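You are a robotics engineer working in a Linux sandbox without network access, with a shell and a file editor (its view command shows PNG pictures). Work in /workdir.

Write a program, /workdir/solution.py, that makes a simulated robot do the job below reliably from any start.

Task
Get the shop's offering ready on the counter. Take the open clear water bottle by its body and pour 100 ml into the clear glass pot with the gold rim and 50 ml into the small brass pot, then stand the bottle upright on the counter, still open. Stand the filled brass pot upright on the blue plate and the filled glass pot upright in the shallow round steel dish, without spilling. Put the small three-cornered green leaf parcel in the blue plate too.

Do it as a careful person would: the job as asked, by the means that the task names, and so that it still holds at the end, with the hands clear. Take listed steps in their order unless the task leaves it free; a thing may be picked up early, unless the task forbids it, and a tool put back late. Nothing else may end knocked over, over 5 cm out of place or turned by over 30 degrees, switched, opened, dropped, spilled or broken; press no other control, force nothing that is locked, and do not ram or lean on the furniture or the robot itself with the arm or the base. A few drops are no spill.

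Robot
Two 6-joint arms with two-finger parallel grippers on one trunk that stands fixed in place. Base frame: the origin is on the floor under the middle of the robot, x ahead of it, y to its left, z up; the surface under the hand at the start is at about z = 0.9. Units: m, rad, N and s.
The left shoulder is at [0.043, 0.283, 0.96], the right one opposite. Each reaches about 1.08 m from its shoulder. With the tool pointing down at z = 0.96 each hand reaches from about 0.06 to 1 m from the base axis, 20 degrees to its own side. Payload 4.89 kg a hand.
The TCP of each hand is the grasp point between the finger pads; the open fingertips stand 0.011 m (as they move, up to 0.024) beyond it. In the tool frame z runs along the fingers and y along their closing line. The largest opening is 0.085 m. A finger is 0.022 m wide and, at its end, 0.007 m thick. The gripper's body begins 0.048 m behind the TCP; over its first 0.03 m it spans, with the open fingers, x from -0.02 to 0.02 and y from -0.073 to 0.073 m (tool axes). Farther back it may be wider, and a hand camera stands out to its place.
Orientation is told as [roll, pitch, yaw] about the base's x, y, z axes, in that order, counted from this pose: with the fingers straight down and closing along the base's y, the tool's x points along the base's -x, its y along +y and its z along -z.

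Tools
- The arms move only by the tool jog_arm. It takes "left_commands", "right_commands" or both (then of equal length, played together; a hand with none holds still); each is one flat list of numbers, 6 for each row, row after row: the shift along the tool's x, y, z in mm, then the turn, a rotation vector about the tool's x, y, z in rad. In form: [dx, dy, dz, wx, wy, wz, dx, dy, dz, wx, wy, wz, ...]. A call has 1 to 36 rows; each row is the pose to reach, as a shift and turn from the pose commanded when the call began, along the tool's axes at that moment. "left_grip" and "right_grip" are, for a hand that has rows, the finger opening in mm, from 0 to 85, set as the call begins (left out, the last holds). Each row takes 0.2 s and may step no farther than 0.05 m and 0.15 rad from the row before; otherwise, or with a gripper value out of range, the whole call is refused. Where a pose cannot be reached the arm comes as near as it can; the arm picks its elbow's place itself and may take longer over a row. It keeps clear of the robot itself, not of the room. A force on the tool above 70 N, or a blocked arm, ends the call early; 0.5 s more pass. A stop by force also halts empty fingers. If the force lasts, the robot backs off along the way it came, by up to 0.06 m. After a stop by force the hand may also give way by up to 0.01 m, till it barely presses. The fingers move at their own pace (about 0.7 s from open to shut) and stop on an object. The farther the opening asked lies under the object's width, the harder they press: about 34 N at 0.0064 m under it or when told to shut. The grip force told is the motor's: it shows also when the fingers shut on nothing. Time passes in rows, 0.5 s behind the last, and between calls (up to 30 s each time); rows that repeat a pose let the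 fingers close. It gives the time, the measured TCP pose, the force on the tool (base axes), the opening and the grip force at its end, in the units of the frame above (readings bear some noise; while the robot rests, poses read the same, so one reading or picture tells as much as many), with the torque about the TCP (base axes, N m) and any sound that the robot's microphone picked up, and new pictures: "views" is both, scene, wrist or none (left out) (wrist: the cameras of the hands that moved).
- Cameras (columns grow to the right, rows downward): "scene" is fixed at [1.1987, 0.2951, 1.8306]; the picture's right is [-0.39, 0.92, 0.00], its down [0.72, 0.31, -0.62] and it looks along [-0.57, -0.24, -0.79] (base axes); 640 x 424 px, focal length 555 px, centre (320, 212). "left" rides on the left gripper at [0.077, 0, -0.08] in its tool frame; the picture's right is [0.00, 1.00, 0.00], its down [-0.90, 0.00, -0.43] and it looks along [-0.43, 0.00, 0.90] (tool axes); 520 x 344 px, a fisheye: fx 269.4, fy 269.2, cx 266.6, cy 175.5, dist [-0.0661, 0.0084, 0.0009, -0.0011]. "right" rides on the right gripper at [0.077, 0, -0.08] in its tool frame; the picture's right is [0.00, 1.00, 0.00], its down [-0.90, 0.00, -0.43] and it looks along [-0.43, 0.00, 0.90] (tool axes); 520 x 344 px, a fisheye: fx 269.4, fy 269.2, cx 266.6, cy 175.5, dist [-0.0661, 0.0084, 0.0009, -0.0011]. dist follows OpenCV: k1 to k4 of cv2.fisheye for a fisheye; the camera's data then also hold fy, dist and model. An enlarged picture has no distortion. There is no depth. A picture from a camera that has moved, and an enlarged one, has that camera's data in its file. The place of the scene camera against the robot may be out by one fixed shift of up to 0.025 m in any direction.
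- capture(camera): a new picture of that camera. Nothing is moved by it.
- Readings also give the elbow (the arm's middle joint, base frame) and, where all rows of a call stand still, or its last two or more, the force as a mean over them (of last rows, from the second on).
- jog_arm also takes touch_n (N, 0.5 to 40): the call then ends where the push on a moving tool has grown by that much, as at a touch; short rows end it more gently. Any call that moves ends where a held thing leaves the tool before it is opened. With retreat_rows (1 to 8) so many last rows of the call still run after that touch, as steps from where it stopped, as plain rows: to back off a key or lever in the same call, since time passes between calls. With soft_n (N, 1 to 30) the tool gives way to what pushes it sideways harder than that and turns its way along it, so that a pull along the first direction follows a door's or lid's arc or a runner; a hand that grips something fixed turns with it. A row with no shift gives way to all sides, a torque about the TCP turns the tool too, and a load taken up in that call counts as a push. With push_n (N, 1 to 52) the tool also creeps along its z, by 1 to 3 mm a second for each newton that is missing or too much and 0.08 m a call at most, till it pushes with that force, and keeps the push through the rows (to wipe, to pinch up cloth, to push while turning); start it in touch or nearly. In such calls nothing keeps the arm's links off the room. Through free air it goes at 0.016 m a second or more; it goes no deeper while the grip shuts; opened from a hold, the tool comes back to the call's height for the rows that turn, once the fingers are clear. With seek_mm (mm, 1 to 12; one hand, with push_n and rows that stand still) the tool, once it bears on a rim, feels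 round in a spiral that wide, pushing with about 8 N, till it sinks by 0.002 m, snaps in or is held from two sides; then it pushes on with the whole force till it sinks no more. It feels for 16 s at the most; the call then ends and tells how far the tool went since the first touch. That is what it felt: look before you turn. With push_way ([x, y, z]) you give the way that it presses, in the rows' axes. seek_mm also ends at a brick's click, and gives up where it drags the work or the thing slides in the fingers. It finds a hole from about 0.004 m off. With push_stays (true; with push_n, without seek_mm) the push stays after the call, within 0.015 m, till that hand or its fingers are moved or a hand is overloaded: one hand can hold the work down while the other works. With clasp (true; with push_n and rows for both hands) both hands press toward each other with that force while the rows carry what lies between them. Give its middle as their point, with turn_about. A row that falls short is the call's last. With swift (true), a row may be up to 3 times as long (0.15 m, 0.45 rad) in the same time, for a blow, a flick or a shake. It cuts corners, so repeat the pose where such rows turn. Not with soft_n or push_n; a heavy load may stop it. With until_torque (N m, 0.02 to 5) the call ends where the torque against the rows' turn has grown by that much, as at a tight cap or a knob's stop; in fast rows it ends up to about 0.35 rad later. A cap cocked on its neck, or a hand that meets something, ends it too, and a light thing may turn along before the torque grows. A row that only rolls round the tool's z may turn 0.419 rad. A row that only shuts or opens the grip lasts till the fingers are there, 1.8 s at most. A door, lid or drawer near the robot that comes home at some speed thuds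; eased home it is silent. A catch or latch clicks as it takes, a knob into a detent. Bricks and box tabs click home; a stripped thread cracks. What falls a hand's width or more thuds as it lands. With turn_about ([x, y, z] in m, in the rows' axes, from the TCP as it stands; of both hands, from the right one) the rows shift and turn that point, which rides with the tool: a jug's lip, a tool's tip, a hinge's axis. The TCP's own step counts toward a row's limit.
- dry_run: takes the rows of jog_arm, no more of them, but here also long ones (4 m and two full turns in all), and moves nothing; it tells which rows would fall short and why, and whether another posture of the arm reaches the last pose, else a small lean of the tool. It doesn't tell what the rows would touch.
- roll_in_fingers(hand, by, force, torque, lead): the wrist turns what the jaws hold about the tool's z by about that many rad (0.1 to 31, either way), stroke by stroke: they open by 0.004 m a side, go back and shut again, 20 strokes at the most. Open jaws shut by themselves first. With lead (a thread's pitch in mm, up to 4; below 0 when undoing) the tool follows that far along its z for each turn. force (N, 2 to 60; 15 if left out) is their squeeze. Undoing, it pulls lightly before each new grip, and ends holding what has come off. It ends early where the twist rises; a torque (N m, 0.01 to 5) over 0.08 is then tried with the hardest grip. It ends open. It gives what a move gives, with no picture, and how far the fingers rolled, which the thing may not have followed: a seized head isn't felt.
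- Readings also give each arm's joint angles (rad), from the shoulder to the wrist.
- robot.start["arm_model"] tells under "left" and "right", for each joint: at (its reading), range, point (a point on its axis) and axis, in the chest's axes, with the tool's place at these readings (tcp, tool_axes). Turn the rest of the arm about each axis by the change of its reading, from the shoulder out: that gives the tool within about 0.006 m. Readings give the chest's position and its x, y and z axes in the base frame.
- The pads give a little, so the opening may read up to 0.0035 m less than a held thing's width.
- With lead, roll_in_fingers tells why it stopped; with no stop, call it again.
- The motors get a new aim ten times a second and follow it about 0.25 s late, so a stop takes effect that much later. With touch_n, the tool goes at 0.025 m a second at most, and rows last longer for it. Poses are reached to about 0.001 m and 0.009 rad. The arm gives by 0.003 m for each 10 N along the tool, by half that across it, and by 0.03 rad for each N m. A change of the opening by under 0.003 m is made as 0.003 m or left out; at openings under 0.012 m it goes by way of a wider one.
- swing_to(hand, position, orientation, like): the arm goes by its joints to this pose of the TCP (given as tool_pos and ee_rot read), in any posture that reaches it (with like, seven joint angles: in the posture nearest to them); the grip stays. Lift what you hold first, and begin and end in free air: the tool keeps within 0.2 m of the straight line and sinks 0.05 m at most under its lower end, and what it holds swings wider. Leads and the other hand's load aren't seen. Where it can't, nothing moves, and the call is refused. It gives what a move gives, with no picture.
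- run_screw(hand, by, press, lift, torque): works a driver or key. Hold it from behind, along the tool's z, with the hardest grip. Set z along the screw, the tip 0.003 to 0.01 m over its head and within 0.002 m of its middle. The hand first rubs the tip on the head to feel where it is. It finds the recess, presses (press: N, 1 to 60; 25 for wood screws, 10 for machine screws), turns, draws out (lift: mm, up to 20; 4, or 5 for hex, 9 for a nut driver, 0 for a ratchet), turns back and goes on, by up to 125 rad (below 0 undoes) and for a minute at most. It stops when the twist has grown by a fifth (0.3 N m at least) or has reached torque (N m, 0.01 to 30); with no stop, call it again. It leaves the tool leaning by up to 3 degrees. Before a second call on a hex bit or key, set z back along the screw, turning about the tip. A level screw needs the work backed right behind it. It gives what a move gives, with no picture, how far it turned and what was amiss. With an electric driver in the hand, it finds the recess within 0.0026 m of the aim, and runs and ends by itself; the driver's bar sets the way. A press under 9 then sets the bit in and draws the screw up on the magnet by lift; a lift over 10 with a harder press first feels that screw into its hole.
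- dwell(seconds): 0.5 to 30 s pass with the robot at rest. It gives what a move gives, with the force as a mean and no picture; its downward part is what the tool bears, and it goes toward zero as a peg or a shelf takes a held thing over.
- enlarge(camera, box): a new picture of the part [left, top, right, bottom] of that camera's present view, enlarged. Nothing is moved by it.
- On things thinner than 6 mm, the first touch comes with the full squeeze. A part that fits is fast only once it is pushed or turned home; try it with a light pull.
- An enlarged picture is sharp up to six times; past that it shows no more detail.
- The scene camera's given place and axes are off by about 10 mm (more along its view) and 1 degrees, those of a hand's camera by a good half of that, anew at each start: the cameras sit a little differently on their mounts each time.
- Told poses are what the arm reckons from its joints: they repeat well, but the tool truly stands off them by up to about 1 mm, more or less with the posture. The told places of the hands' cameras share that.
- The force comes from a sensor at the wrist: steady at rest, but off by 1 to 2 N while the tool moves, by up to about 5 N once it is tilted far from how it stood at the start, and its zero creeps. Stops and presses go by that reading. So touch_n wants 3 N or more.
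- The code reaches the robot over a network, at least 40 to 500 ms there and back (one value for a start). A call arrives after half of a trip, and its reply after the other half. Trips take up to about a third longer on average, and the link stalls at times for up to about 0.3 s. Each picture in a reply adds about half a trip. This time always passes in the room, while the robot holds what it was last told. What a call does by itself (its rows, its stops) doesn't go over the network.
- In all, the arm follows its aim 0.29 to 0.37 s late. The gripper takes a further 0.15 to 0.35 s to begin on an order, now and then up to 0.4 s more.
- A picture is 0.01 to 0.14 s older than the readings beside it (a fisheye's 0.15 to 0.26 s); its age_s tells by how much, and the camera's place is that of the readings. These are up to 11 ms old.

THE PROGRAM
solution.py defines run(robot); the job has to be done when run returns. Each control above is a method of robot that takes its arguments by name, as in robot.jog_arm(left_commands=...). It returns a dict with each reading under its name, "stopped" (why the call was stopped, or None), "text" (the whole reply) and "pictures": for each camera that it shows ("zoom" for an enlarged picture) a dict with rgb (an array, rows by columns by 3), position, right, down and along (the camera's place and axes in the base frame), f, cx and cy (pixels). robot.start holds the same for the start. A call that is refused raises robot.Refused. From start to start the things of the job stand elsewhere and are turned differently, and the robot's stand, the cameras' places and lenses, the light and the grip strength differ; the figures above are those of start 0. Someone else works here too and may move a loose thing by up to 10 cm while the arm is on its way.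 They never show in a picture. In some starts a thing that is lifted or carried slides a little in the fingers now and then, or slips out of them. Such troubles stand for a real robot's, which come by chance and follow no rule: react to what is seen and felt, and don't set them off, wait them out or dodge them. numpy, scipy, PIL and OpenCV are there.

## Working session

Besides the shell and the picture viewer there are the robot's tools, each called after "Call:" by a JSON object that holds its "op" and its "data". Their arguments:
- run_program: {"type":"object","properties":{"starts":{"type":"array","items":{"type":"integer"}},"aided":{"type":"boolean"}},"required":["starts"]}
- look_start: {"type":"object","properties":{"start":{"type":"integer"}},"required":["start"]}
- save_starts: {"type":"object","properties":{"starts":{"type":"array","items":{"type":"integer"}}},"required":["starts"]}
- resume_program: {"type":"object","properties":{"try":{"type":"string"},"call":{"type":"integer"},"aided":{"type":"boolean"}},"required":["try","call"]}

Start 0 reads:
time: 0.0
left_tool_pos: [0.4077, 0.2423, 1.2683]
left_ee_rot: [0.0, 0.0, 0.0]
left_force: [0.0, 0.0, 0.0]
left_moment: [0.0, 0.0, 0.0]
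left_grip_width: 0.0853
left_grip_force: 0.1
left_joint angles: [0.122, -0.239, 0.0, 1.452, 1.213, 1.571, 0.122]
left_elbow: [-0.0409, 0.425, 1.373]
right_tool_pos: [0.4467, -0.1587, 1.2382]
right_ee_rot: [0.0, 0.0, 0.0]
right_force: [0.0, 0.0, 0.0]
right_moment: [0.0, 0.0, 0.0]
right_grip_width: 0.0853
right_grip_force: 0.1
right_joint angles: [0.304, -0.077, 0.0, 1.4, 1.321, 1.571, 0.302]
right_elbow: [0.0269, -0.423, 1.3839]
chest position: [0.0001, -0.0, 0.96]
chest axes: [[1.0, -0.0002, 0.0], [0.0002, 1.0, 0.0], [0.0, 0.0, 1.0]]
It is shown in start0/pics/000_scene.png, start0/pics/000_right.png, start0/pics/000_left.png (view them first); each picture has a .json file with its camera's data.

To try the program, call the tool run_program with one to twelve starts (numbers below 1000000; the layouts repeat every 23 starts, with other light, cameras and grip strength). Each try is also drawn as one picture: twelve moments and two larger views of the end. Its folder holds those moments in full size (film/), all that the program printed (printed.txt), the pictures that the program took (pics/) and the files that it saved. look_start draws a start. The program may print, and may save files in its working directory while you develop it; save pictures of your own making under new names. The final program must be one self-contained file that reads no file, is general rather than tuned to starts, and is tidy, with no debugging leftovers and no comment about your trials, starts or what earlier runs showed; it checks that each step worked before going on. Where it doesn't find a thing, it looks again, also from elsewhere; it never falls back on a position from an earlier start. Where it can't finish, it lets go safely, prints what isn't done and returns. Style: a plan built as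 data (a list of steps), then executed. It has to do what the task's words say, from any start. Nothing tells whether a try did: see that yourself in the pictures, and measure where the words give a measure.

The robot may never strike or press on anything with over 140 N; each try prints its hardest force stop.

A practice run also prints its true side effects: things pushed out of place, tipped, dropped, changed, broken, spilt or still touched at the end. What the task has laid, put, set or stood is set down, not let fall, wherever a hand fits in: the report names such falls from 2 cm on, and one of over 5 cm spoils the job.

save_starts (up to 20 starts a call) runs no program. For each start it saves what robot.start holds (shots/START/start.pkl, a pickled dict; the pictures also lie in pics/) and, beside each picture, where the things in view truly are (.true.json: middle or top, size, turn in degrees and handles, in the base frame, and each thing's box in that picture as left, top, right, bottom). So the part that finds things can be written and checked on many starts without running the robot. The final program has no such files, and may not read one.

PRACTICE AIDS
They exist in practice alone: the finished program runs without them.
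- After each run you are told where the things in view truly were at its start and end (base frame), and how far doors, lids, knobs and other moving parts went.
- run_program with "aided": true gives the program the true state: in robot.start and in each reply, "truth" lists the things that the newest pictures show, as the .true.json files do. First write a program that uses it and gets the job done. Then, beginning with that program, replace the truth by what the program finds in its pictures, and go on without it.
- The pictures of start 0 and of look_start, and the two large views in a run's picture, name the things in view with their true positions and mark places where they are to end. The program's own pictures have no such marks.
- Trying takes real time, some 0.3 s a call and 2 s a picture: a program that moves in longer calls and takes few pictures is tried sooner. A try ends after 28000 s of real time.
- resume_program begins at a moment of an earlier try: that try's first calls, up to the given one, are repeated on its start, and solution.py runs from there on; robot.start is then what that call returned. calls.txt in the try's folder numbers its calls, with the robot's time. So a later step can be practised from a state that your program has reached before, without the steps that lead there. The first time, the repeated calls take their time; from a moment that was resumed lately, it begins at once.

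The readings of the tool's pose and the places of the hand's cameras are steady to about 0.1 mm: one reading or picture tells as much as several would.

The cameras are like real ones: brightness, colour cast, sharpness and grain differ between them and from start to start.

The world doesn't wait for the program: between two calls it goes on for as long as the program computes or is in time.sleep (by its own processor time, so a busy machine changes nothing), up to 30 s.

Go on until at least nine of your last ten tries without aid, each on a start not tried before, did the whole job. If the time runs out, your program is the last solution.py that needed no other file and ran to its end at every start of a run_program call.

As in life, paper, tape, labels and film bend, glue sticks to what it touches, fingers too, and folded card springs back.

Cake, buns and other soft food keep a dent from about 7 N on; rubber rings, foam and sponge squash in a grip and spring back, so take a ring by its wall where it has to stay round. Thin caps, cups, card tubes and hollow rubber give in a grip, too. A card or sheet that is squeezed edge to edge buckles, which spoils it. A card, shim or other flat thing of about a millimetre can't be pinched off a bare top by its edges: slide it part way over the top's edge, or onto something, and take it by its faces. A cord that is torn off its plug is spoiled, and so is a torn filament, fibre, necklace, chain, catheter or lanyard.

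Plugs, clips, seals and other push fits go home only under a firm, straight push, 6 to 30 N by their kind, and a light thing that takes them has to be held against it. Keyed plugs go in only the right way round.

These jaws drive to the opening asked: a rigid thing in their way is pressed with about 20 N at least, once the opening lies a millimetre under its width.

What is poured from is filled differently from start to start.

```bash
cd /workdir; ls -laR . | head -50; cat start0/pics/*.json; nproc; free -g; python3 -c "import numpy, scipy, cv2, PIL; print(numpy.__version__, scipy.__version__, cv2.__version__)"; pip list 2>/dev/null
```

```text
.:
total 16
drwxr-xr-x  4 agent agent 4096 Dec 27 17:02 .
drwxr-xr-x 22 root  root  4096 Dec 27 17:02 ..
drwxr-xr-x  2 agent agent 4096 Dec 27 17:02 pics
drwxr-xr-x  3 agent agent 4096 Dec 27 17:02 start0

./pics:
total 8
drwxr-xr-x 2 agent agent 4096 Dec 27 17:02 .
drwxr-xr-x 4 agent agent 4096 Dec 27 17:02 ..

./start0:
total 12
drwxr-xr-x 3 agent agent 4096 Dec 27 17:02 .
drwxr-xr-x 4 agent agent 4096 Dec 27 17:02 ..
drwxr-xr-x 2 agent agent 4096 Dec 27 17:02 pics

./start0/pics:
total 1028
drwxr-xr-x 2 agent agent   4096 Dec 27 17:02 .
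drwxr-xr-x 3 agent agent   4096 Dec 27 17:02 ..
-rw-r--r-- 1 agent agent    271 Jan  1  1970 000_left.json
-rw-r--r-- 1 agent agent 283918 Jan  1  1970 000_left.png
-rw-r--r-- 1 agent agent    273 Jan  1  1970 000_right.json
-rw-r--r-- 1 agent agent 248834 Jan  1  1970 000_right.png
-rw-r--r-- 1 agent agent    198 Jan  1  1970 000_scene.json
-rw-r--r-- 1 agent agent 492401 Jan  1  1970 000_scene.png
{"position": [0.3314, 0.2436, 1.348], "right": [0.0004, 1.0, 0.0019], "down": [0.9026, -0.0012, 0.4305], "along": [0.4305, 0.0015, -0.9026], "f": 269.4, "cx": 266.6, "cy": 175.5, "fy": 269.2, "dist": [-0.0661, 0.0084, 0.0009, -0.0011], "model": "fisheye", "age_s": 0.211}{"position": [0.3705, -0.1582, 1.3184], "right": [0.0001, 1.0, 0.0019], "down": [0.9026, -0.0009, 0.4305], "along": [0.4305, 0.0017, -0.9026], "f": 269.4, "cx": 266.6, "cy": 175.5, "fy": 269.2, "dist": [-0.0661, 0.0084, 0.0009, -0.0011], "model": "fisheye", "age_s": 0.183}{"position": [1.1987, 0.2951, 1.8306], "right": [-0.3901, 0.9208, 0.0], "down": [0.7243, 0.3069, -0.6174], "along": [-0.5685, -0.2409, -0.7867], "f": 555.3, "cx": 320.0, "cy": 212.0, "age_s": 0.043}2
               total        used        free      shared  buff/cache   available
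Mem:               3           0           3           0           0           3
Swap:              0           0           0
2.3.5 1.16.1 4.12.0
```

View /workdir/start0/pics/000_scene.png

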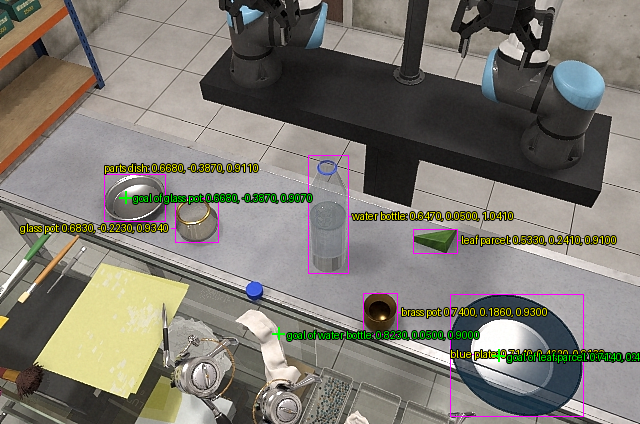

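View /workdir/start0/pics/000_right.png

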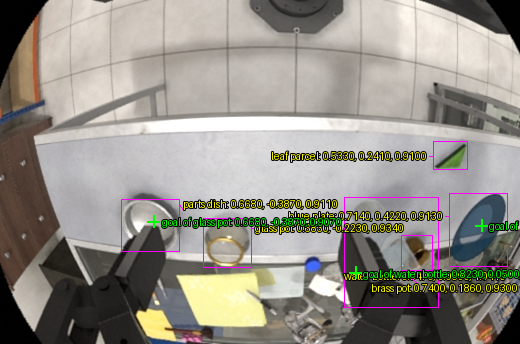

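View /workdir/start0/pics/000_left.png

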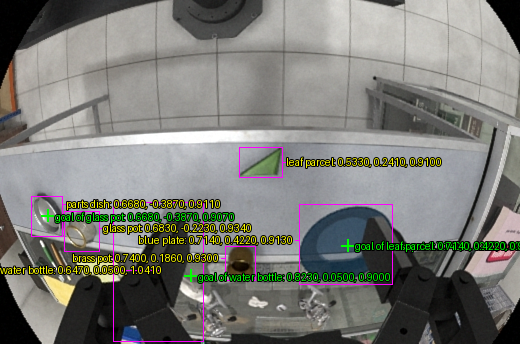

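Call:
{"op": "save_starts", "data": {"starts": [0,1,2,3,4,5,6,7,8,9,10,11,12,13,14,15,16,17,18,19]}}

```text
shots/0: start.pkl, pics/000_scene.true.json, pics/000_right.true.json, pics/000_left.true.json
shots/1: start.pkl, pics/000_scene.true.json, pics/000_right.true.json, pics/000_left.true.json
shots/2: start.pkl, pics/000_scene.true.json, pics/000_right.true.json, pics/000_left.true.json
shots/3: start.pkl, pics/000_scene.true.json, pics/000_right.true.json, pics/000_left.true.json
shots/4: start.pkl, pics/000_scene.true.json, pics/000_right.true.json, pics/000_left.true.json
shots/5: start.pkl, pics/000_scene.true.json, pics/000_right.true.json, pics/000_left.true.json
shots/6: start.pkl, pics/000_scene.true.json, pics/000_right.true.json, pics/000_left.true.json
shots/7: start.pkl, pics/000_scene.true.json, pics/000_right.true.json, pics/000_left.true.json
shots/8: start.pkl, pics/000_scene.true.json, pics/000_right.true.json, pics/000_left.true.json
shots/9: start.pkl, pics/000_scene.true.json, pics/000_right.true.json, pics/000_left.true.json
shots/10: start.pkl, pics/000_scene.true.json, pics/000_right.true.json, pics/000_left.true.json
shots/11: start.pkl, pics/000_scene.true.json, pics/000_right.true.json, pics/000_left.true.json
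shots/12: start.pkl, pics/000_scene.true.json, pics/000_right.true.json, pics/000_left.true.json
shots/13: start.pkl, pics/000_scene.true.json, pics/000_right.true.json, pics/000_left.true.json
shots/14: start.pkl, pics/000_scene.true.json, pics/000_right.true.json, pics/000_left.true.json
shots/15: start.pkl, pics/000_scene.true.json, pics/000_right.true.json, pics/000_left.true.json
shots/16: start.pkl, pics/000_scene.true.json, pics/000_right.true.json, pics/000_left.true.json
shots/17: start.pkl, pics/000_scene.true.json, pics/000_right.true.json, pics/000_left.true.json
shots/18: start.pkl, pics/000_scene.true.json, pics/000_right.true.json, pics/000_left.true.json
shots/19: start.pkl, pics/000_scene.true.json, pics/000_right.true.json, pics/000_left.true.json
```

Call:
{"op": "save_starts", "data": {"starts": [20,21,22,23,24,25,26,27,28,29,30,31,32,33,34,35,36,37,38,39]}}

```text
shots/20: start.pkl, pics/000_scene.true.json, pics/000_right.true.json, pics/000_left.true.json
shots/21: start.pkl, pics/000_scene.true.json, pics/000_right.true.json, pics/000_left.true.json
shots/22: start.pkl, pics/000_scene.true.json, pics/000_right.true.json, pics/000_left.true.json
shots/23: start.pkl, pics/000_scene.true.json, pics/000_right.true.json, pics/000_left.true.json
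shots/24: start.pkl, pics/000_scene.true.json, pics/000_right.true.json, pics/000_left.true.json
shots/25: start.pkl, pics/000_scene.true.json, pics/000_right.true.json, pics/000_left.true.json
shots/26: start.pkl, pics/000_scene.true.json, pics/000_right.true.json, pics/000_left.true.json
shots/27: start.pkl, pics/000_scene.true.json, pics/000_right.true.json, pics/000_left.true.json
shots/28: start.pkl, pics/000_scene.true.json, pics/000_right.true.json, pics/000_left.true.json
shots/29: start.pkl, pics/000_scene.true.json, pics/000_right.true.json, pics/000_left.true.json
shots/30: start.pkl, pics/000_scene.true.json, pics/000_right.true.json, pics/000_left.true.json
shots/31: start.pkl, pics/000_scene.true.json, pics/000_right.true.json, pics/000_left.true.json
shots/32: start.pkl, pics/000_scene.true.json, pics/000_right.true.json, pics/000_left.true.json
shots/33: start.pkl, pics/000_scene.true.json, pics/000_right.true.json, pics/000_left.true.json
shots/34: start.pkl, pics/000_scene.true.json, pics/000_right.true.json, pics/000_left.true.json
shots/35: start.pkl, pics/000_scene.true.json, pics/000_right.true.json, pics/000_left.true.json
shots/36: start.pkl, pics/000_scene.true.json, pics/000_right.true.json, pics/000_left.true.json
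shots/37: start.pkl, pics/000_scene.true.json, pics/000_right.true.json, pics/000_left.true.json
shots/38: start.pkl, pics/000_scene.true.json, pics/000_right.true.json, pics/000_left.true.json
shots/39: start.pkl, pics/000_scene.true.json, pics/000_right.true.json, pics/000_left.true.json
```

```bash
cd /workdir; ls -la shots/0 shots/0/pics; python3 -c "
import json,pickle
print(json.dumps(json.load(open('shots/0/pics/000_scene.true.json'))))
s=pickle.load(open('shots/0/start.pkl','rb'))
for k,v in s.items():
    if k=='pictures':
        for c,p in v.items(): print(c,{a:(b.shape if hasattr(b,'shape') and a=='rgb' else b) for a,b in p.items()})
    else: print(k,':',v)
"
```

```text
shots/0:
total 1860
drwxr-xr-x  3 agent agent    4096 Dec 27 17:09 .
drwxr-xr-x 42 agent agent    4096 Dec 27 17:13 ..
drwxr-xr-x  2 agent agent    4096 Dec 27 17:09 pics
-rw-r--r--  1 agent agent 1892166 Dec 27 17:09 start.pkl

shots/0/pics:
total 1020
drwxr-xr-x 2 agent agent   4096 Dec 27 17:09 .
drwxr-xr-x 3 agent agent   4096 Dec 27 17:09 ..
-rw-r--r-- 1 agent agent    271 Jan  1  1970 000_left.json
-rw-r--r-- 1 agent agent 279187 Jan  1  1970 000_left.png
-rw-r--r-- 1 agent agent   1128 Jan  1  1970 000_left.true.json
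-rw-r--r-- 1 agent agent    273 Jan  1  1970 000_right.json
-rw-r--r-- 1 agent agent 241724 Jan  1  1970 000_right.png
-rw-r--r-- 1 agent agent   1132 Jan  1  1970 000_right.true.json
-rw-r--r-- 1 agent agent    198 Jan  1  1970 000_scene.json
-rw-r--r-- 1 agent agent 482511 Jan  1  1970 000_scene.png
-rw-r--r-- 1 agent agent   1132 Jan  1  1970 000_scene.true.json
{"time_s": 0.0, "things": [{"name": "water bottle", "centre": [0.647, 0.05, 1.041], "size": [0.068, 0.068, 0.283], "yaw": -74.0, "tilt": 0, "foot_top_z": [0.9, 1.183], "box": [308, 155, 348, 273]}, {"name": "glass pot", "centre": [0.683, -0.223, 0.934], "size": [0.086, 0.084, 0.069], "yaw": 20.0, "tilt": 0, "foot_top_z": [0.9, 0.969], "box": [175, 198, 218, 242]}, {"name": "brass pot", "centre": [0.74, 0.186, 0.93], "size": [0.058, 0.057, 0.06], "yaw": 148.0, "tilt": 0, "foot_top_z": [0.9, 0.96], "box": [363, 293, 397, 334]}, {"name": "counter top", "top": [0.823, 0.05, 0.9], "size": [1.481, 0.706], "yaw": -90.0}, {"name": "blue plate", "centre": [0.714, 0.422, 0.913], "size": [0.216, 0.211, 0.027], "yaw": -95.0, "tilt": 0, "foot_top_z": [0.9, 0.927], "box": [450, 294, 583, 416]}, {"name": "parts dish", "centre": [0.668, -0.387, 0.911], "size": [0.124, 0.121, 0.023], "yaw": -117.0, "tilt": 0, "foot_top_z": [0.9, 0.923], "box": [104, 174, 165, 221]}, {"name": "leaf parcel", "centre": [0.533, 0.241, 0.91], "size": [0.095, 0.049, 0.02], "yaw": 128.0, "tilt": 0, "foot_top_z": [0.9, 0.92], "box": [413, 229, 457, 253]}]}
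stopped : None
text : time: 0.0
left_tool_pos: [0.4077, 0.2423, 1.2683]
left_ee_rot: [0.0, 0.0, 0.0]
left_force: [0.0, 0.0, 0.0]
left_moment: [0.0, 0.0, 0.0]
left_grip_width: 0.0853
left_grip_force: 0.1
left_joint angles: [0.122, -0.239, 0.0, 1.452, 1.213, 1.571, 0.122]
left_elbow: [-0.0409, 0.425, 1.373]
right_tool_pos: [0.4467, -0.1587, 1.2382]
right_ee_rot: [0.0, 0.0, 0.0]
right_force: [0.0, 0.0, 0.0]
right_moment: [0.0, 0.0, 0.0]
right_grip_width: 0.0853
right_grip_force: 0.1
right_joint angles: [0.304, -0.077, 0.0, 1.4, 1.321, 1.571, 0.302]
right_elbow: [0.0269, -0.423, 1.3839]
chest position: [0.0001, -0.0, 0.96]
chest axes: [[1.0, -0.0002, 0.0], [0.0002, 1.0, 0.0], [0.0, 0.0, 1.0]]
time : 0.0
left_tool_pos : [0.4077, 0.2423, 1.2683]
left_ee_rot : [0.0, 0.0, 0.0]
left_force : [0.0, 0.0, 0.0]
left_moment : [0.0, 0.0, 0.0]
left_grip_width : 0.0853
left_grip_force : 0.1
left_joint angles : [0.122, -0.239, 0.0, 1.452, 1.213, 1.571, 0.122]
left_elbow : [-0.0409, 0.425, 1.373]
right_tool_pos : [0.4467, -0.1587, 1.2382]
right_ee_rot : [0.0, 0.0, 0.0]
right_force : [0.0, 0.0, 0.0]
right_moment : [0.0, 0.0, 0.0]
right_grip_width : 0.0853
right_grip_force : 0.1
right_joint angles : [0.304, -0.077, 0.0, 1.4, 1.321, 1.571, 0.302]
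right_elbow : [0.0269, -0.423, 1.3839]
chest position : [0.0001, -0.0, 0.96]
chest axes : [[1.0, -0.0002, 0.0], [0.0002, 1.0, 0.0], [0.0, 0.0, 1.0]]
scene {'position': array([1.1987, 0.2951, 1.8306]), 'right': array([-0.3901,  0.9208,  0.    ]), 'down': array([ 0.7243,  0.3069, -0.6174]), 'along': array([-0.5685, -0.2409, -0.7867]), 'f': 555.3, 'cx': 320.0, 'cy': 212.0, 'age_s': 0.043, 'rgb': (424, 640, 3)}
right {'position': array([ 0.3705, -0.1582,  1.3184]), 'right': array([1.0e-04, 1.0e+00, 1.9e-03]), 'down': array([ 9.026e-01, -9.000e-04,  4.305e-01]), 'along': array([ 0.4305,  0.0017, -0.9026]), 'f': 269.4, 'cx': 266.6, 'cy': 175.5, 'fy': 269.2, 'dist': array([-0.0661,  0.0084,  0.0009, -0.0011]), 'model': 'fisheye', 'age_s': 0.183, 'rgb': (344, 520, 3)}
left {'position': array([0.3314, 0.2436, 1.348 ]), 'right': array([4.0e-04, 1.0e+00, 1.9e-03]), 'down': array([ 0.9026, -0.0012,  0.4305]), 'along': array([ 0.4305,  0.0015, -0.9026]), 'f': 269.4, 'cx': 266.6, 'cy': 175.5, 'fy': 269.2, 'dist': array([-0.0661,  0.0084,  0.0009, -0.0011]), 'model': 'fisheye', 'age_s': 0.211, 'rgb': (344, 520, 3)}
arm_model : {'left': {'at': [0.12182, -0.23876, 0.0, 1.45142, 1.21231, 1.57045, 0.1213], 'range': [[-2.96706, 2.96706], [-1.65806, 1.95477], [0.0, 0.0], [0.03491, 2.86234], [-1.15192, 4.76475], [-2.96706, 2.96706], [-3.05433, 3.05433]], 'point': [[0.06, 0.42, 0.0], [0.0432, 0.283, 0.0], [0.0432, 0.283, 0.0], [-0.0406, 0.4253, 0.4129], [0.3238, 0.3807, 0.5503], [0.3084, 0.2546, 0.5503], [0.4076, 0.2424, 0.4503]], 'axis': [[0.0, 0.0, -1.0], [0.1215, 0.9926, 0.0], [0.0, 0.0, 0.0], [0.1215, 0.9926, 0.0], [-0.1215, -0.9926, 0.0], [0.9926, -0.1215, -0.0004], [0.0004, 0.0002, 1.0]], 'slides': [False, False, False, False, False, False, False], 'tcp': [0.4076, 0.2424, 0.3082], 'tool_axes':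 [[-1.0, 0.0004, 0.0004], [0.0004, 1.0, -0.0002], [-0.0004, -0.0002, -1.0]]}, 'right': {'at': [0.30299, -0.07697, 0.0, 1.39923, 1.32174, 1.57097, 0.30264], 'range': [[-2.96706, 2.96706], [-1.65806, 1.95477], [0.0, 0.0], [0.03491, 2.86234], [-1.15192, 4.76475], [-2.96706, 2.96706], [-3.05433, 3.05433]], 'point': [[0.06, -0.42, 0.0], [0.0188, -0.2883, 0.0], [0.0188, -0.2883, 0.0], [0.0268, -0.4231, 0.4237], [0.3894, -0.3097, 0.5202], [0.3515, -0.1885, 0.5202], [0.4469, -0.1587, 0.4201]], 'axis': [[0.0, 0.0, 1.0], [-0.2984, 0.9544, 0.0], [0.0, 0.0, 0.0], [-0.2984, 0.9544, 0.0], [0.2984, -0.9544, 0.0], [-0.9544, -0.2984, 0.0006], [-0.0005, -0.0003, -1.0]], 'slides': [False, False, False, False, False, False, False], 'tcp': [0.4468, -0.1587, 0.2781], 'tool_axes': [[-1.0, -0.0003, 0.0005], [-0.0003, 1.0, -0.0003], [-0.0005, -0.0003, -1.0]]}}
```

```bash
cd /workdir; python3 -c "
import json,pickle
for s in range(40):
    T={}
    for c in ['scene','left','right']:
        for t in json.load(open(f'shots/{s}/pics/000_{c}.true.json'))['things']: T.setdefault(t['name'],t)
    st=pickle.load(open(f'shots/{s}/start.pkl','rb'))
    print('---',s, st['left_tool_pos'],st['left_ee_rot'], st['right_tool_pos'], st['right_ee_rot'], st['pictures']['scene']['position'], st['pictures']['scene']['f'], st['pictures']['left']['f'], st['chest position'])
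    for n,t in sorted(T.items()):
        print('   ',n,t.get('centre',t.get('top')),t['size'],t['yaw'],t.get('foot_top_z'))
" > /tmp/all.txt; head -200 /tmp/all.txt
```

```text
--- 0 [0.4077, 0.2423, 1.2683] [0.0, 0.0, 0.0] [0.4467, -0.1587, 1.2382] [0.0, 0.0, 0.0] [1.1987 0.2951 1.8306] 555.3 269.4 [0.0001, -0.0, 0.96]
    blue plate [0.714, 0.422, 0.913] [0.216, 0.211, 0.027] -95.0 [0.9, 0.927]
    brass pot [0.74, 0.186, 0.93] [0.058, 0.057, 0.06] 148.0 [0.9, 0.96]
    counter top [0.823, 0.05, 0.9] [1.481, 0.706] -90.0 None
    glass pot [0.683, -0.223, 0.934] [0.086, 0.084, 0.069] 20.0 [0.9, 0.969]
    leaf parcel [0.533, 0.241, 0.91] [0.095, 0.049, 0.02] 128.0 [0.9, 0.92]
    parts dish [0.668, -0.387, 0.911] [0.124, 0.121, 0.023] -117.0 [0.9, 0.923]
    water bottle [0.647, 0.05, 1.041] [0.068, 0.068, 0.283] -74.0 [0.9, 1.183]
--- 1 [0.344, 0.1789, 1.308] [0.0, 0.0, 0.002] [0.3618, -0.1408, 1.2607] [0.004, 0.002, -0.002] [ 0.8424 -0.983   1.9267] 522.9 269.4 [-0.0001, 0.0, 0.9599]
    blue plate [0.62, 0.364, 0.913] [0.216, 0.211, 0.027] -163.0 [0.9, 0.927]
    brass pot [0.599, 0.112, 0.93] [0.058, 0.057, 0.06] 82.0 [0.9, 0.96]
    counter top [0.773, 0.001, 0.9] [1.481, 0.706] -90.0 None
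    glass pot [0.491, -0.231, 0.934] [0.086, 0.084, 0.069] -35.0 [0.9, 0.969]
    leaf parcel [0.706, 0.123, 0.91] [0.095, 0.049, 0.02] 8.0 [0.9, 0.92]
    parts dish [0.607, -0.424, 0.911] [0.124, 0.121, 0.023] 74.0 [0.9, 0.923]
    water bottle [0.494, -0.121, 1.041] [0.068, 0.068, 0.283] 88.0 [0.9, 1.183]
--- 2 [0.4196, 0.2218, 1.2479] [0.0, -0.002, 0.002] [0.437, -0.1834, 1.2539] [0.0, 0.0, 0.0] [1.1402 0.0284 1.8568] 558.9 269.4 [-0.0001, -0.0001, 0.96]
    blue plate [0.559, 0.374, 0.913] [0.216, 0.211, 0.027] 3.0 [0.9, 0.927]
    brass pot [0.753, 0.095, 0.93] [0.058, 0.057, 0.06] 36.0 [0.9, 0.96]
    counter top [0.773, 0.0, 0.9] [1.481, 0.706] -90.0 None
    glass pot [0.533, -0.242, 0.934] [0.086, 0.084, 0.069] -41.0 [0.9, 0.969]
    leaf parcel [0.459, 0.134, 0.91] [0.095, 0.049, 0.02] -122.0 [0.9, 0.92]
    parts dish [0.623, -0.421, 0.911] [0.124, 0.121, 0.023] 71.0 [0.9, 0.923]
    water bottle [0.543, -0.002, 1.041] [0.068, 0.068, 0.283] 173.0 [0.9, 1.183]
--- 3 [0.3599, 0.1451, 1.3017] [0.0, 0.0, 0.0] [0.451, -0.1455, 1.234] [0.0, 0.0, 0.0] [1.0658 0.7132 1.7261] 543.4 269.4 [0.0, -0.0, 0.96]
    blue plate [0.573, 0.516, 0.913] [0.216, 0.211, 0.027] 94.0 [0.9, 0.927]
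    brass pot [0.495, 0.079, 0.93] [0.058, 0.057, 0.06] -51.0 [0.9, 0.96]
    counter top [0.823, 0.05, 0.9] [1.481, 0.706] -90.0 None
    glass pot [0.632, -0.298, 0.934] [0.086, 0.084, 0.069] -61.0 [0.9, 0.969]
    leaf parcel [0.751, 0.199, 0.91] [0.095, 0.049, 0.02] -77.0 [0.9, 0.92]
    parts dish [0.632, -0.461, 0.911] [0.124, 0.121, 0.023] 49.0 [0.9, 0.923]
    water bottle [0.552, -0.114, 1.041] [0.068, 0.068, 0.283] -130.0 [0.9, 1.183]
--- 4 [0.3968, 0.2603, 1.2901] [0.0, 0.0, 0.0] [0.362, -0.1388, 1.2771] [0.003, 0.0, 0.0] [ 1.0735 -0.4949  1.9412] 377.9 269.4 [-0.0001, -0.0002, 0.9599]
    blue plate [0.611, 0.571, 0.913] [0.216, 0.211, 0.027] 66.0 [0.9, 0.927]
    brass pot [0.682, 0.168, 0.93] [0.058, 0.057, 0.06] -157.0 [0.9, 0.96]
    counter top [0.823, 0.051, 0.9] [1.481, 0.706] -90.0 None
    glass pot [0.619, -0.241, 0.934] [0.086, 0.084, 0.069] -140.0 [0.9, 0.969]
    leaf parcel [0.502, 0.282, 0.91] [0.095, 0.049, 0.02] 131.0 [0.9, 0.92]
    parts dish [0.635, -0.52, 0.911] [0.124, 0.121, 0.023] -58.0 [0.9, 0.923]
    water bottle [0.626, -0.056, 1.041] [0.068, 0.068, 0.283] -102.0 [0.9, 1.183]
--- 5 [0.4998, 0.2539, 1.2122] [0.002, -0.002, 0.0] [0.3684, -0.1214, 1.271] [0.0, 0.0, 0.0] [ 0.8447 -0.6857  1.5706] 407.4 269.4 [0.0001, 0.0, 0.9601]
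    blue plate [0.662, 0.4, 0.913] [0.216, 0.211, 0.027] 116.0 [0.9, 0.927]
    brass pot [0.684, 0.163, 0.93] [0.058, 0.057, 0.06] -9.0 [0.9, 0.96]
    counter top [0.823, 0.1, 0.9] [1.481, 0.706] -90.0 None
    glass pot [0.596, -0.141, 0.934] [0.086, 0.084, 0.069] -150.0 [0.9, 0.969]
    leaf parcel [0.552, 0.106, 0.91] [0.095, 0.049, 0.02] -143.0 [0.9, 0.92]
    parts dish [0.64, -0.316, 0.911] [0.124, 0.121, 0.023] 167.0 [0.9, 0.923]
    water bottle [0.562, -0.026, 1.041] [0.068, 0.068, 0.283] 93.0 [0.9, 1.183]
--- 6 [0.4233, 0.2139, 1.2742] [0.0, 0.0, 0.0] [0.3435, -0.1816, 1.3084] [0.002, 0.0, -0.002] [ 1.2278 -0.3874  1.8704] 515.2 269.4 [-0.0001, 0.0002, 0.9601]
    blue plate [0.681, 0.415, 0.913] [0.216, 0.211, 0.027] 120.0 [0.9, 0.927]
    brass pot [0.651, 0.077, 0.93] [0.058, 0.057, 0.06] 113.0 [0.9, 0.96]
    counter top [0.823, 0.051, 0.9] [1.481, 0.706] -90.0 None
    glass pot [0.686, -0.226, 0.934] [0.086, 0.084, 0.069] 160.0 [0.9, 0.969]
    leaf parcel [0.507, 0.161, 0.91] [0.095, 0.049, 0.02] -82.0 [0.9, 0.92]
    parts dish [0.619, -0.575, 0.911] [0.124, 0.121, 0.023] 106.0 [0.9, 0.923]
    water bottle [0.682, -0.088, 1.041] [0.068, 0.068, 0.283] -32.0 [0.9, 1.183]
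--- 7 [0.5287, 0.2983, 1.1991] [0.002, -0.002, -0.002] [0.4526, -0.141, 1.2332] [0.0, 0.0, 0.0] [1.0582 0.6872 1.8466] 552.8 269.4 [0.0, 0.0001, 0.9601]
    blue plate [0.6, 0.567, 0.913] [0.216, 0.211, 0.027] -119.0 [0.9, 0.927]
    brass pot [0.757, 0.189, 0.93] [0.058, 0.057, 0.06] 174.0 [0.9, 0.96]
    counter top [0.823, 0.05, 0.9] [1.481, 0.706] -90.0 None
    glass pot [0.643, -0.185, 0.934] [0.086, 0.084, 0.069] 12.0 [0.9, 0.969]
    leaf parcel [0.595, 0.354, 0.91] [0.095, 0.049, 0.02] 17.0 [0.9, 0.92]
    parts dish [0.582, -0.383, 0.911] [0.124, 0.121, 0.023] -22.0 [0.9, 0.923]
    water bottle [0.614, -0.035, 1.041] [0.068, 0.068, 0.283] 31.0 [0.9, 1.183]
--- 8 [0.5071, 0.2382, 1.2304] [0.0, 0.0, 0.0] [0.4541, -0.1356, 1.2334] [0.0, 0.0, 0.0] [ 1.0411 -0.4832  2.0676] 578.2 269.4 [-0.0001, -0.0, 0.96]
    blue plate [0.544, 0.408, 0.913] [0.216, 0.211, 0.027] 137.0 [0.9, 0.927]
    bottle cap [0.72, -0.05, 0.908] [0.032, 0.032, 0.016] -90.0 [0.9, 0.916]
    brass pot [0.671, 0.139, 0.93] [0.058, 0.057, 0.06] 135.0 [0.9, 0.96]
    counter top [0.773, 0.05, 0.9] [1.481, 0.706] -90.0 None
    glass pot [0.48, -0.206, 0.934] [0.086, 0.084, 0.069] -166.0 [0.9, 0.969]
    leaf parcel [0.468, 0.112, 0.91] [0.095, 0.049, 0.02] -76.0 [0.9, 0.92]
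    parts dish [0.611, -0.238, 0.911] [0.124, 0.121, 0.023] 1.0 [0.9, 0.923]
    water bottle [0.51, -0.036, 1.041] [0.068, 0.068, 0.283] 40.0 [0.9, 1.183]
--- 9 [0.5705, 0.3251, 1.201] [0.0, 0.0, 0.0] [0.3804, -0.0754, 1.2956] [0.0, 0.0, 0.0] [1.2793 0.7244 2.2141] 582.5 269.4 [-0.0, -0.0, 0.96]
    blue plate [0.618, 0.628, 0.913] [0.216, 0.211, 0.027] 114.0 [0.9, 0.927]
    brass pot [0.549, 0.032, 0.93] [0.058, 0.057, 0.06] -117.0 [0.9, 0.96]
    counter top [0.873, 0.1, 0.9] [1.481, 0.706] -90.0 None
    glass pot [0.701, -0.126, 0.934] [0.086, 0.084, 0.069] -38.0 [0.9, 0.969]
    leaf parcel [0.65, 0.22, 0.91] [0.095, 0.049, 0.02] -32.0 [0.9, 0.92]
    parts dish [0.593, -0.445, 0.911] [0.124, 0.121, 0.023] 0.0 [0.9, 0.923]
    water bottle [0.699, 0.015, 1.041] [0.068, 0.068, 0.283] 23.0 [0.9, 1.183]
--- 10 [0.3492, 0.1695, 1.3005] [0.0, 0.0, 0.0] [0.3674, -0.1278, 1.2851] [0.0, 0.0, 0.0] [1.1707 0.3345 1.9275] 504.2 269.4 [0.0, 0.0, 0.96]
    blue plate [0.566, 0.622, 0.913] [0.216, 0.211, 0.027] 160.0 [0.9, 0.927]
    brass pot [0.47, 0.004, 0.93] [0.058, 0.057, 0.06] -132.0 [0.9, 0.96]
    counter top [0.773, 0.1, 0.9] [1.481, 0.706] -90.0 None
    glass pot [0.685, -0.242, 0.934] [0.086, 0.084, 0.069] 156.0 [0.9, 0.969]
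    leaf parcel [0.435, 0.141, 0.91] [0.095, 0.049, 0.02] -93.0 [0.9, 0.92]
    parts dish [0.532, -0.448, 0.911] [0.124, 0.121, 0.023] -85.0 [0.9, 0.923]
    water bottle [0.618, -0.071, 1.041] [0.068, 0.068, 0.283] -150.0 [0.9, 1.183]
--- 11 [0.4349, 0.1909, 1.2625] [0.0, 0.0, 0.002] [0.5061, -0.2402, 1.2214] [0.003, 0.0, -0.002] [ 1.4342 -0.9033  1.8832] 582.5 269.4 [-0.0001, 0.0001, 0.96]
    blue plate [0.574, 0.41, 0.913] [0.216, 0.211, 0.027] 90.0 [0.9, 0.927]
    bottle cap [0.77, -0.1, 0.908] [0.032, 0.032, 0.016] -90.0 [0.9, 0.916]
    brass pot [0.665, 0.031, 0.93] [0.058, 0.057, 0.06] 58.0 [0.9, 0.96]
    counter top [0.823, 0.0, 0.9] [1.481, 0.706] -90.0 None
    glass pot [0.592, -0.35, 0.934] [0.086, 0.084, 0.069] -180.0 [0.9, 0.969]
    leaf parcel [0.527, 0.113, 0.91] [0.095, 0.049, 0.02] -161.0 [0.9, 0.92]
    parts dish [0.591, -0.639, 0.911] [0.124, 0.121, 0.023] 101.0 [0.9, 0.923]
    water bottle [0.624, -0.099, 1.041] [0.068, 0.068, 0.283] -126.0 [0.9, 1.183]
--- 12 [0.3742, 0.103, 1.2643] [0.0, 0.0, 0.0] [0.3621, -0.1387, 1.2752] [0.003, 0.002, 0.0] [ 1.064  -0.6311  1.7139] 395.0 269.4 [0.0001, 0.0001, 0.96]
    blue plate [0.624, 0.32, 0.913] [0.216, 0.211, 0.027] -80.0 [0.9, 0.927]
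    brass pot [0.467, 0.075, 0.93] [0.058, 0.057, 0.06] -71.0 [0.9, 0.96]
    counter top [0.773, 0.051, 0.9] [1.481, 0.706] -90.0 None
    glass pot [0.502, -0.246, 0.934] [0.086, 0.084, 0.069] -159.0 [0.9, 0.969]
    leaf parcel [0.578, 0.034, 0.91] [0.095, 0.049, 0.02] -2.0 [0.9, 0.92]
    parts dish [0.606, -0.511, 0.911] [0.124, 0.121, 0.023] -135.0 [0.9, 0.923]
    water bottle [0.521, -0.069, 1.041] [0.068, 0.068, 0.283] -72.0 [0.9, 1.183]
--- 13 [0.4787, 0.2915, 1.2451] [0.0, 0.0, 0.002] [0.4509, -0.1467, 1.2069] [0.002, 0.0, 0.002] [ 0.8455 -0.4183  1.8711] 396.1 269.4 [0.0001, -0.0001, 0.96]
    blue plate [0.598, 0.418, 0.913] [0.216, 0.211, 0.027] 100.0 [0.9, 0.927]
    bottle cap [0.72, -0.05, 0.908] [0.032, 0.032, 0.016] -90.0 [0.9, 0.916]
    brass pot [0.505, 0.201, 0.93] [0.058, 0.057, 0.06] 7.0 [0.9, 0.96]
    counter top [0.773, 0.051, 0.9] [1.481, 0.706] -90.0 None
    glass pot [0.527, -0.198, 0.934] [0.086, 0.084, 0.069] -20.0 [0.9, 0.969]
    leaf parcel [0.663, 0.051, 0.91] [0.095, 0.049, 0.02] -166.0 [0.9, 0.92]
    parts dish [0.529, -0.375, 0.911] [0.124, 0.121, 0.023] 70.0 [0.9, 0.923]
    water bottle [0.569, -0.066, 1.041] [0.068, 0.068, 0.283] 10.0 [0.9, 1.183]
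--- 14 [0.4505, 0.1488, 1.213] [0.0, 0.0, 0.0] [0.5394, -0.2839, 1.208] [0.0, 0.0, 0.0] [ 1.1311 -0.4318  1.8502] 441.0 269.4 [0.0001, 0.0, 0.9599]
    blue plate [0.632, 0.391, 0.913] [0.216, 0.211, 0.027] 25.0 [0.9, 0.927]
    bottle cap [0.77, -0.05, 0.908] [0.032, 0.032, 0.016] -90.0 [0.9, 0.916]
    brass pot [0.68, 0.075, 0.93] [0.058, 0.057, 0.06] -27.0 [0.9, 0.96]
    counter top [0.823, 0.05, 0.9] [1.481, 0.706] -90.0 None
    glass pot [0.75, -0.307, 0.934] [0.086, 0.084, 0.069] 8.0 [0.9, 0.969]
    leaf parcel [0.532, 0.147, 0.91] [0.095, 0.049, 0.02] -9.0 [0.9, 0.92]
    parts dish [0.645, -0.503, 0.911] [0.124, 0.121, 0.023] 175.0 [0.9, 0.923]
    water bottle [0.621, -0.094, 1.041] [0.068, 0.068, 0.283] 78.0 [0.9, 1.183]
--- 15 [0.4109, 0.238, 1.2663] [0.0, 0.002, 0.0] [0.3746, -0.1022, 1.2775] [0.002, -0.002, -0.002] [ 1.1709 -0.6448  1.6107] 532.4 269.4 [-0.0002, -0.0001, 0.9601]
    blue plate [0.552, 0.528, 0.913] [0.216, 0.211, 0.027] 46.0 [0.9, 0.927]
    brass pot [0.538, 0.045, 0.93] [0.058, 0.057, 0.06] 117.0 [0.9, 0.96]
    counter top [0.773, 0.001, 0.9] [1.481, 0.706] -90.0 None
    glass pot [0.566, -0.234, 0.934] [0.086, 0.084, 0.069] -127.0 [0.9, 0.969]
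    leaf parcel [0.576, 0.258, 0.91] [0.095, 0.049, 0.02] 144.0 [0.9, 0.92]
    parts dish [0.478, -0.506, 0.911] [0.124, 0.121, 0.023] -2.0 [0.9, 0.923]
    water bottle [0.543, -0.081, 1.041] [0.068, 0.068, 0.283] -126.0 [0.9, 1.183]
--- 16 [0.4633, 0.3156, 1.2723] [0.0, 0.0, 0.0] [0.3753, -0.0998, 1.281] [-0.002, 0.0, 0.0] [1.0151 0.6843 1.8282] 506.1 269.4 [0.0001, 0.0001, 0.96]
    blue plate [0.575, 0.592, 0.913] [0.216, 0.211, 0.027] -92.0 [0.9, 0.927]
    brass pot [0.708, 0.154, 0.93] [0.058, 0.057, 0.06] -168.0 [0.9, 0.96]
    counter top [0.773, 0.101, 0.9] [1.481, 0.706] -90.0 None
    glass pot [0.574, -0.212, 0.934] [0.086, 0.084, 0.069] 167.0 [0.9, 0.969]
    leaf parcel [0.582, 0.179, 0.91] [0.095, 0.049, 0.02] -152.0 [0.9, 0.92]
    parts dish [0.526, -0.438, 0.911] [0.124, 0.121, 0.023] 60.0 [0.9, 0.923]
    water bottle [0.507, 0.034, 1.041] [0.068, 0.068, 0.283] 157.0 [0.9, 1.183]
--- 17 [0.4373, 0.1832, 1.2614] [0.0, 0.0, 0.0] [0.3695, -0.1183, 1.3083] [0.0, 0.0, 0.002] [ 1.2066 -0.2498  1.8694] 500.3 269.4 [0.0, -0.0, 0.9601]
    blue plate [0.626, 0.433, 0.913] [0.216, 0.211, 0.027] -173.0 [0.9, 0.927]
    brass pot [0.656, 0.204, 0.93] [0.058, 0.057, 0.06] 61.0 [0.9, 0.96]
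    counter top [0.873, 0.05, 0.9] [1.481, 0.706] -90.0 None
    glass pot [0.606, -0.235, 0.934] [0.086, 0.084, 0.069] 148.0 [0.9, 0.969]
    leaf parcel [0.78, 0.202, 0.91] [0.095, 0.049, 0.02] -179.0 [0.9, 0.92]
    parts dish [0.681, -0.438, 0.911] [0.124, 0.121, 0.023] -125.0 [0.9, 0.923]
    water bottle [0.637, -0.034, 1.041] [0.068, 0.068, 0.283] -131.0 [0.9, 1.183]
--- 18 [0.4435, 0.1686, 1.2237] [0.0, 0.0, 0.002] [0.4497, -0.1511, 1.2199] [0.0, 0.0, 0.0] [ 1.1925 -0.1826  1.7837] 540.6 269.4 [-0.0, 0.0001, 0.9602]
    blue plate [0.518, 0.531, 0.913] [0.216, 0.211, 0.027] -35.0 [0.9, 0.927]
    bottle cap [0.72, -0.1, 0.908] [0.032, 0.032, 0.016] -90.0 [0.9, 0.916]
    brass pot [0.508, -0.012, 0.93] [0.058, 0.057, 0.06] -83.0 [0.9, 0.96]
    counter top [0.773, 0.001, 0.9] [1.481, 0.706] -90.0 None
    glass pot [0.475, -0.238, 0.934] [0.086, 0.084, 0.069] 12.0 [0.9, 0.969]
    leaf parcel [0.672, 0.072, 0.91] [0.095, 0.049, 0.02] 152.0 [0.9, 0.92]
    parts dish [0.583, -0.366, 0.911] [0.124, 0.121, 0.023] -94.0 [0.9, 0.923]
    water bottle [0.612, -0.145, 1.041] [0.068, 0.068, 0.283] -27.0 [0.9, 1.183]
--- 19 [0.4344, 0.3543, 1.2846] [0.0, -0.002, 0.0] [0.3783, -0.0899, 1.282] [0.0, 0.0, -0.002] [0.7161 0.832  1.7935] 389.5 269.4 [0.0002, 0.0001, 0.9599]
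    blue plate [0.609, 0.552, 0.913] [0.216, 0.211, 0.027] 18.0 [0.9, 0.927]
    brass pot [0.778, 0.245, 0.93] [0.058, 0.057, 0.06] 35.0 [0.9, 0.96]
    counter top [0.823, 0.1, 0.9] [1.481, 0.706] -90.0 None
    glass pot [0.732, -0.128, 0.934] [0.086, 0.084, 0.069] -64.0 [0.9, 0.969]
    leaf parcel [0.551, 0.057, 0.91] [0.095, 0.049, 0.02] -112.0 [0.9, 0.92]
    parts dish [0.527, -0.186, 0.911] [0.124, 0.121, 0.023] -105.0 [0.9, 0.923]
    water bottle [0.693, 0.137, 1.041] [0.068, 0.068, 0.283] 56.0 [0.9, 1.183]
--- 20 [0.395, 0.2627, 1.2908] [0.0, 0.003, 0.0] [0.3792, -0.0836, 1.2488] [0.0, 0.002, 0.0] [ 0.7219 -0.7661  2.0615] 497.2 269.4 [-0.0001, -0.0, 0.9601]
    blue plate [0.56, 0.479, 0.913] [0.216, 0.211, 0.027] -80.0 [0.9, 0.927]
    brass pot [0.711, 0.109, 0.93] [0.058, 0.057, 0.06] 173.0 [0.9, 0.96]
    counter top [0.773, 0.1, 0.9] [1.481, 0.706] -90.0 None
    glass pot [0.615, -0.153, 0.934] [0.086, 0.084, 0.069] 129.0 [0.9, 0.969]
    leaf parcel [0.585, 0.236, 0.91] [0.095, 0.049, 0.02] -128.0 [0.9, 0.92]
    parts dish [0.546, -0.322, 0.911] [0.124, 0.121, 0.023] -162.0 [0.9, 0.923]
    water bottle [0.525, 0.074, 1.041] [0.068, 0.068, 0.283] -77.0 [0.9, 1.183]
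--- 21 [0.5145, 0.223, 1.2026] [0.0, 0.0, 0.0] [0.447, -0.1591, 1.2098] [0.0, -0.002, 0.0] [ 1.2145 -0.2868  1.7145] 569.0 269.4 [-0.0003, 0.0001, 0.9599]
    blue plate [0.554, 0.427, 0.913] [0.216, 0.211, 0.027] -138.0 [0.9, 0.927]
    bottle cap [0.72, -0.05, 0.908] [0.032, 0.032, 0.016] -90.0 [0.9, 0.916]
    brass pot [0.514, 0.014, 0.93] [0.058, 0.057, 0.06] 99.0 [0.9, 0.96]
    counter top [0.773, 0.051, 0.9] [1.481, 0.706] -90.0 None
    glass pot [0.645, -0.174, 0.934] [0.086, 0.084, 0.069] 128.0 [0.9, 0.969]
    leaf parcel [0.497, 0.174, 0.91] [0.095, 0.049, 0.02] -50.0 [0.9, 0.92]
    parts dish [0.497, -0.446, 0.911] [0.124, 0.121, 0.023] -3.0 [0.9, 0.923]
    water bottle [0.473, -0.132, 1.041] [0.068, 0.068, 0.283] -66.0 [0.9, 1.183]
--- 22 [0.48, 0.2891, 1.2066] [0.0, 0.0, 0.0] [0.4433, -0.1678, 1.2481] [0.0, 0.0, 0.0] [1.3061 0.4179 1.6609] 537.7 269.4 [-0.0001, -0.0001, 0.96]
    blue plate [0.582, 0.431, 0.913] [0.216, 0.211, 0.027] 14.0 [0.9, 0.927]
    brass pot [0.688, 0.115, 0.93] [0.058, 0.057, 0.06] 74.0 [0.9, 0.96]
    counter top [0.823, 0.1, 0.9] [1.481, 0.706] -90.0 None
    glass pot [0.74, -0.212, 0.934] [0.086, 0.084, 0.069] 137.0 [0.9, 0.969]
    leaf parcel [0.554, 0.184, 0.91] [0.095, 0.049, 0.02] -89.0 [0.9, 0.92]
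    parts dish [0.664, -0.401, 0.911] [0.124, 0.121, 0.023] 28.0 [0.9, 0.923]
    water bottle [0.655, -0.033, 1.041] [0.068, 0.068, 0.283] 92.0 [0.9, 1.183]
--- 23 [0.4712, 0.3045, 1.207] [0.0, 0.0, 0.0] [0.4558, -0.1309, 1.226] [0.0, 0.0, 0.0] [ 0.6778 -0.6642  1.7724] 360.7 269.4 [0.0001, 0.0001, 0.96]
    blue plate [0.714, 0.422, 0.913] [0.216, 0.211, 0.027] -95.0 [0.9, 0.927]
    brass pot [0.74, 0.186, 0.93] [0.058, 0.057, 0.06] 148.0 [0.9, 0.96]
    counter top [0.823, 0.05, 0.9] [1.481, 0.706] -90.0 None
    glass pot [0.683, -0.223, 0.934] [0.086, 0.084, 0.069] 20.0 [0.9, 0.969]
    leaf parcel [0.533, 0.241, 0.91] [0.095, 0.049, 0.02] 128.0 [0.9, 0.92]
    parts dish [0.668, -0.387, 0.911] [0.124, 0.121, 0.023] -117.0 [0.9, 0.923]
    water bottle [0.647, 0.05, 1.041] [0.068, 0.068, 0.283] -74.0 [0.9, 1.183]
--- 24 [0.3686, 0.1214, 1.2559] [0.0, 0.0, 0.0] [0.4339, -0.191, 1.2548] [0.0, 0.002, 0.0] [ 1.339  -0.2061  2.1138] 582.5 269.4 [-0.0001, -0.0, 0.9598]
    blue plate [0.62, 0.364, 0.913] [0.216, 0.211, 0.027] -163.0 [0.9, 0.927]
```

```bash
cd /workdir; mkdir -p view; python3 -c "
from PIL import Image
for k in range(0,24,6):
    W=Image.new('RGB',(640*3,424*2))
    for i in range(6):
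        W.paste(Image.open(f'shots/{k+i}/pics/000_scene.png'),((i%3)*640,(i//3)*424))
    W.save(f'view/m{k}.png')
"
```

```text
(no output)
```

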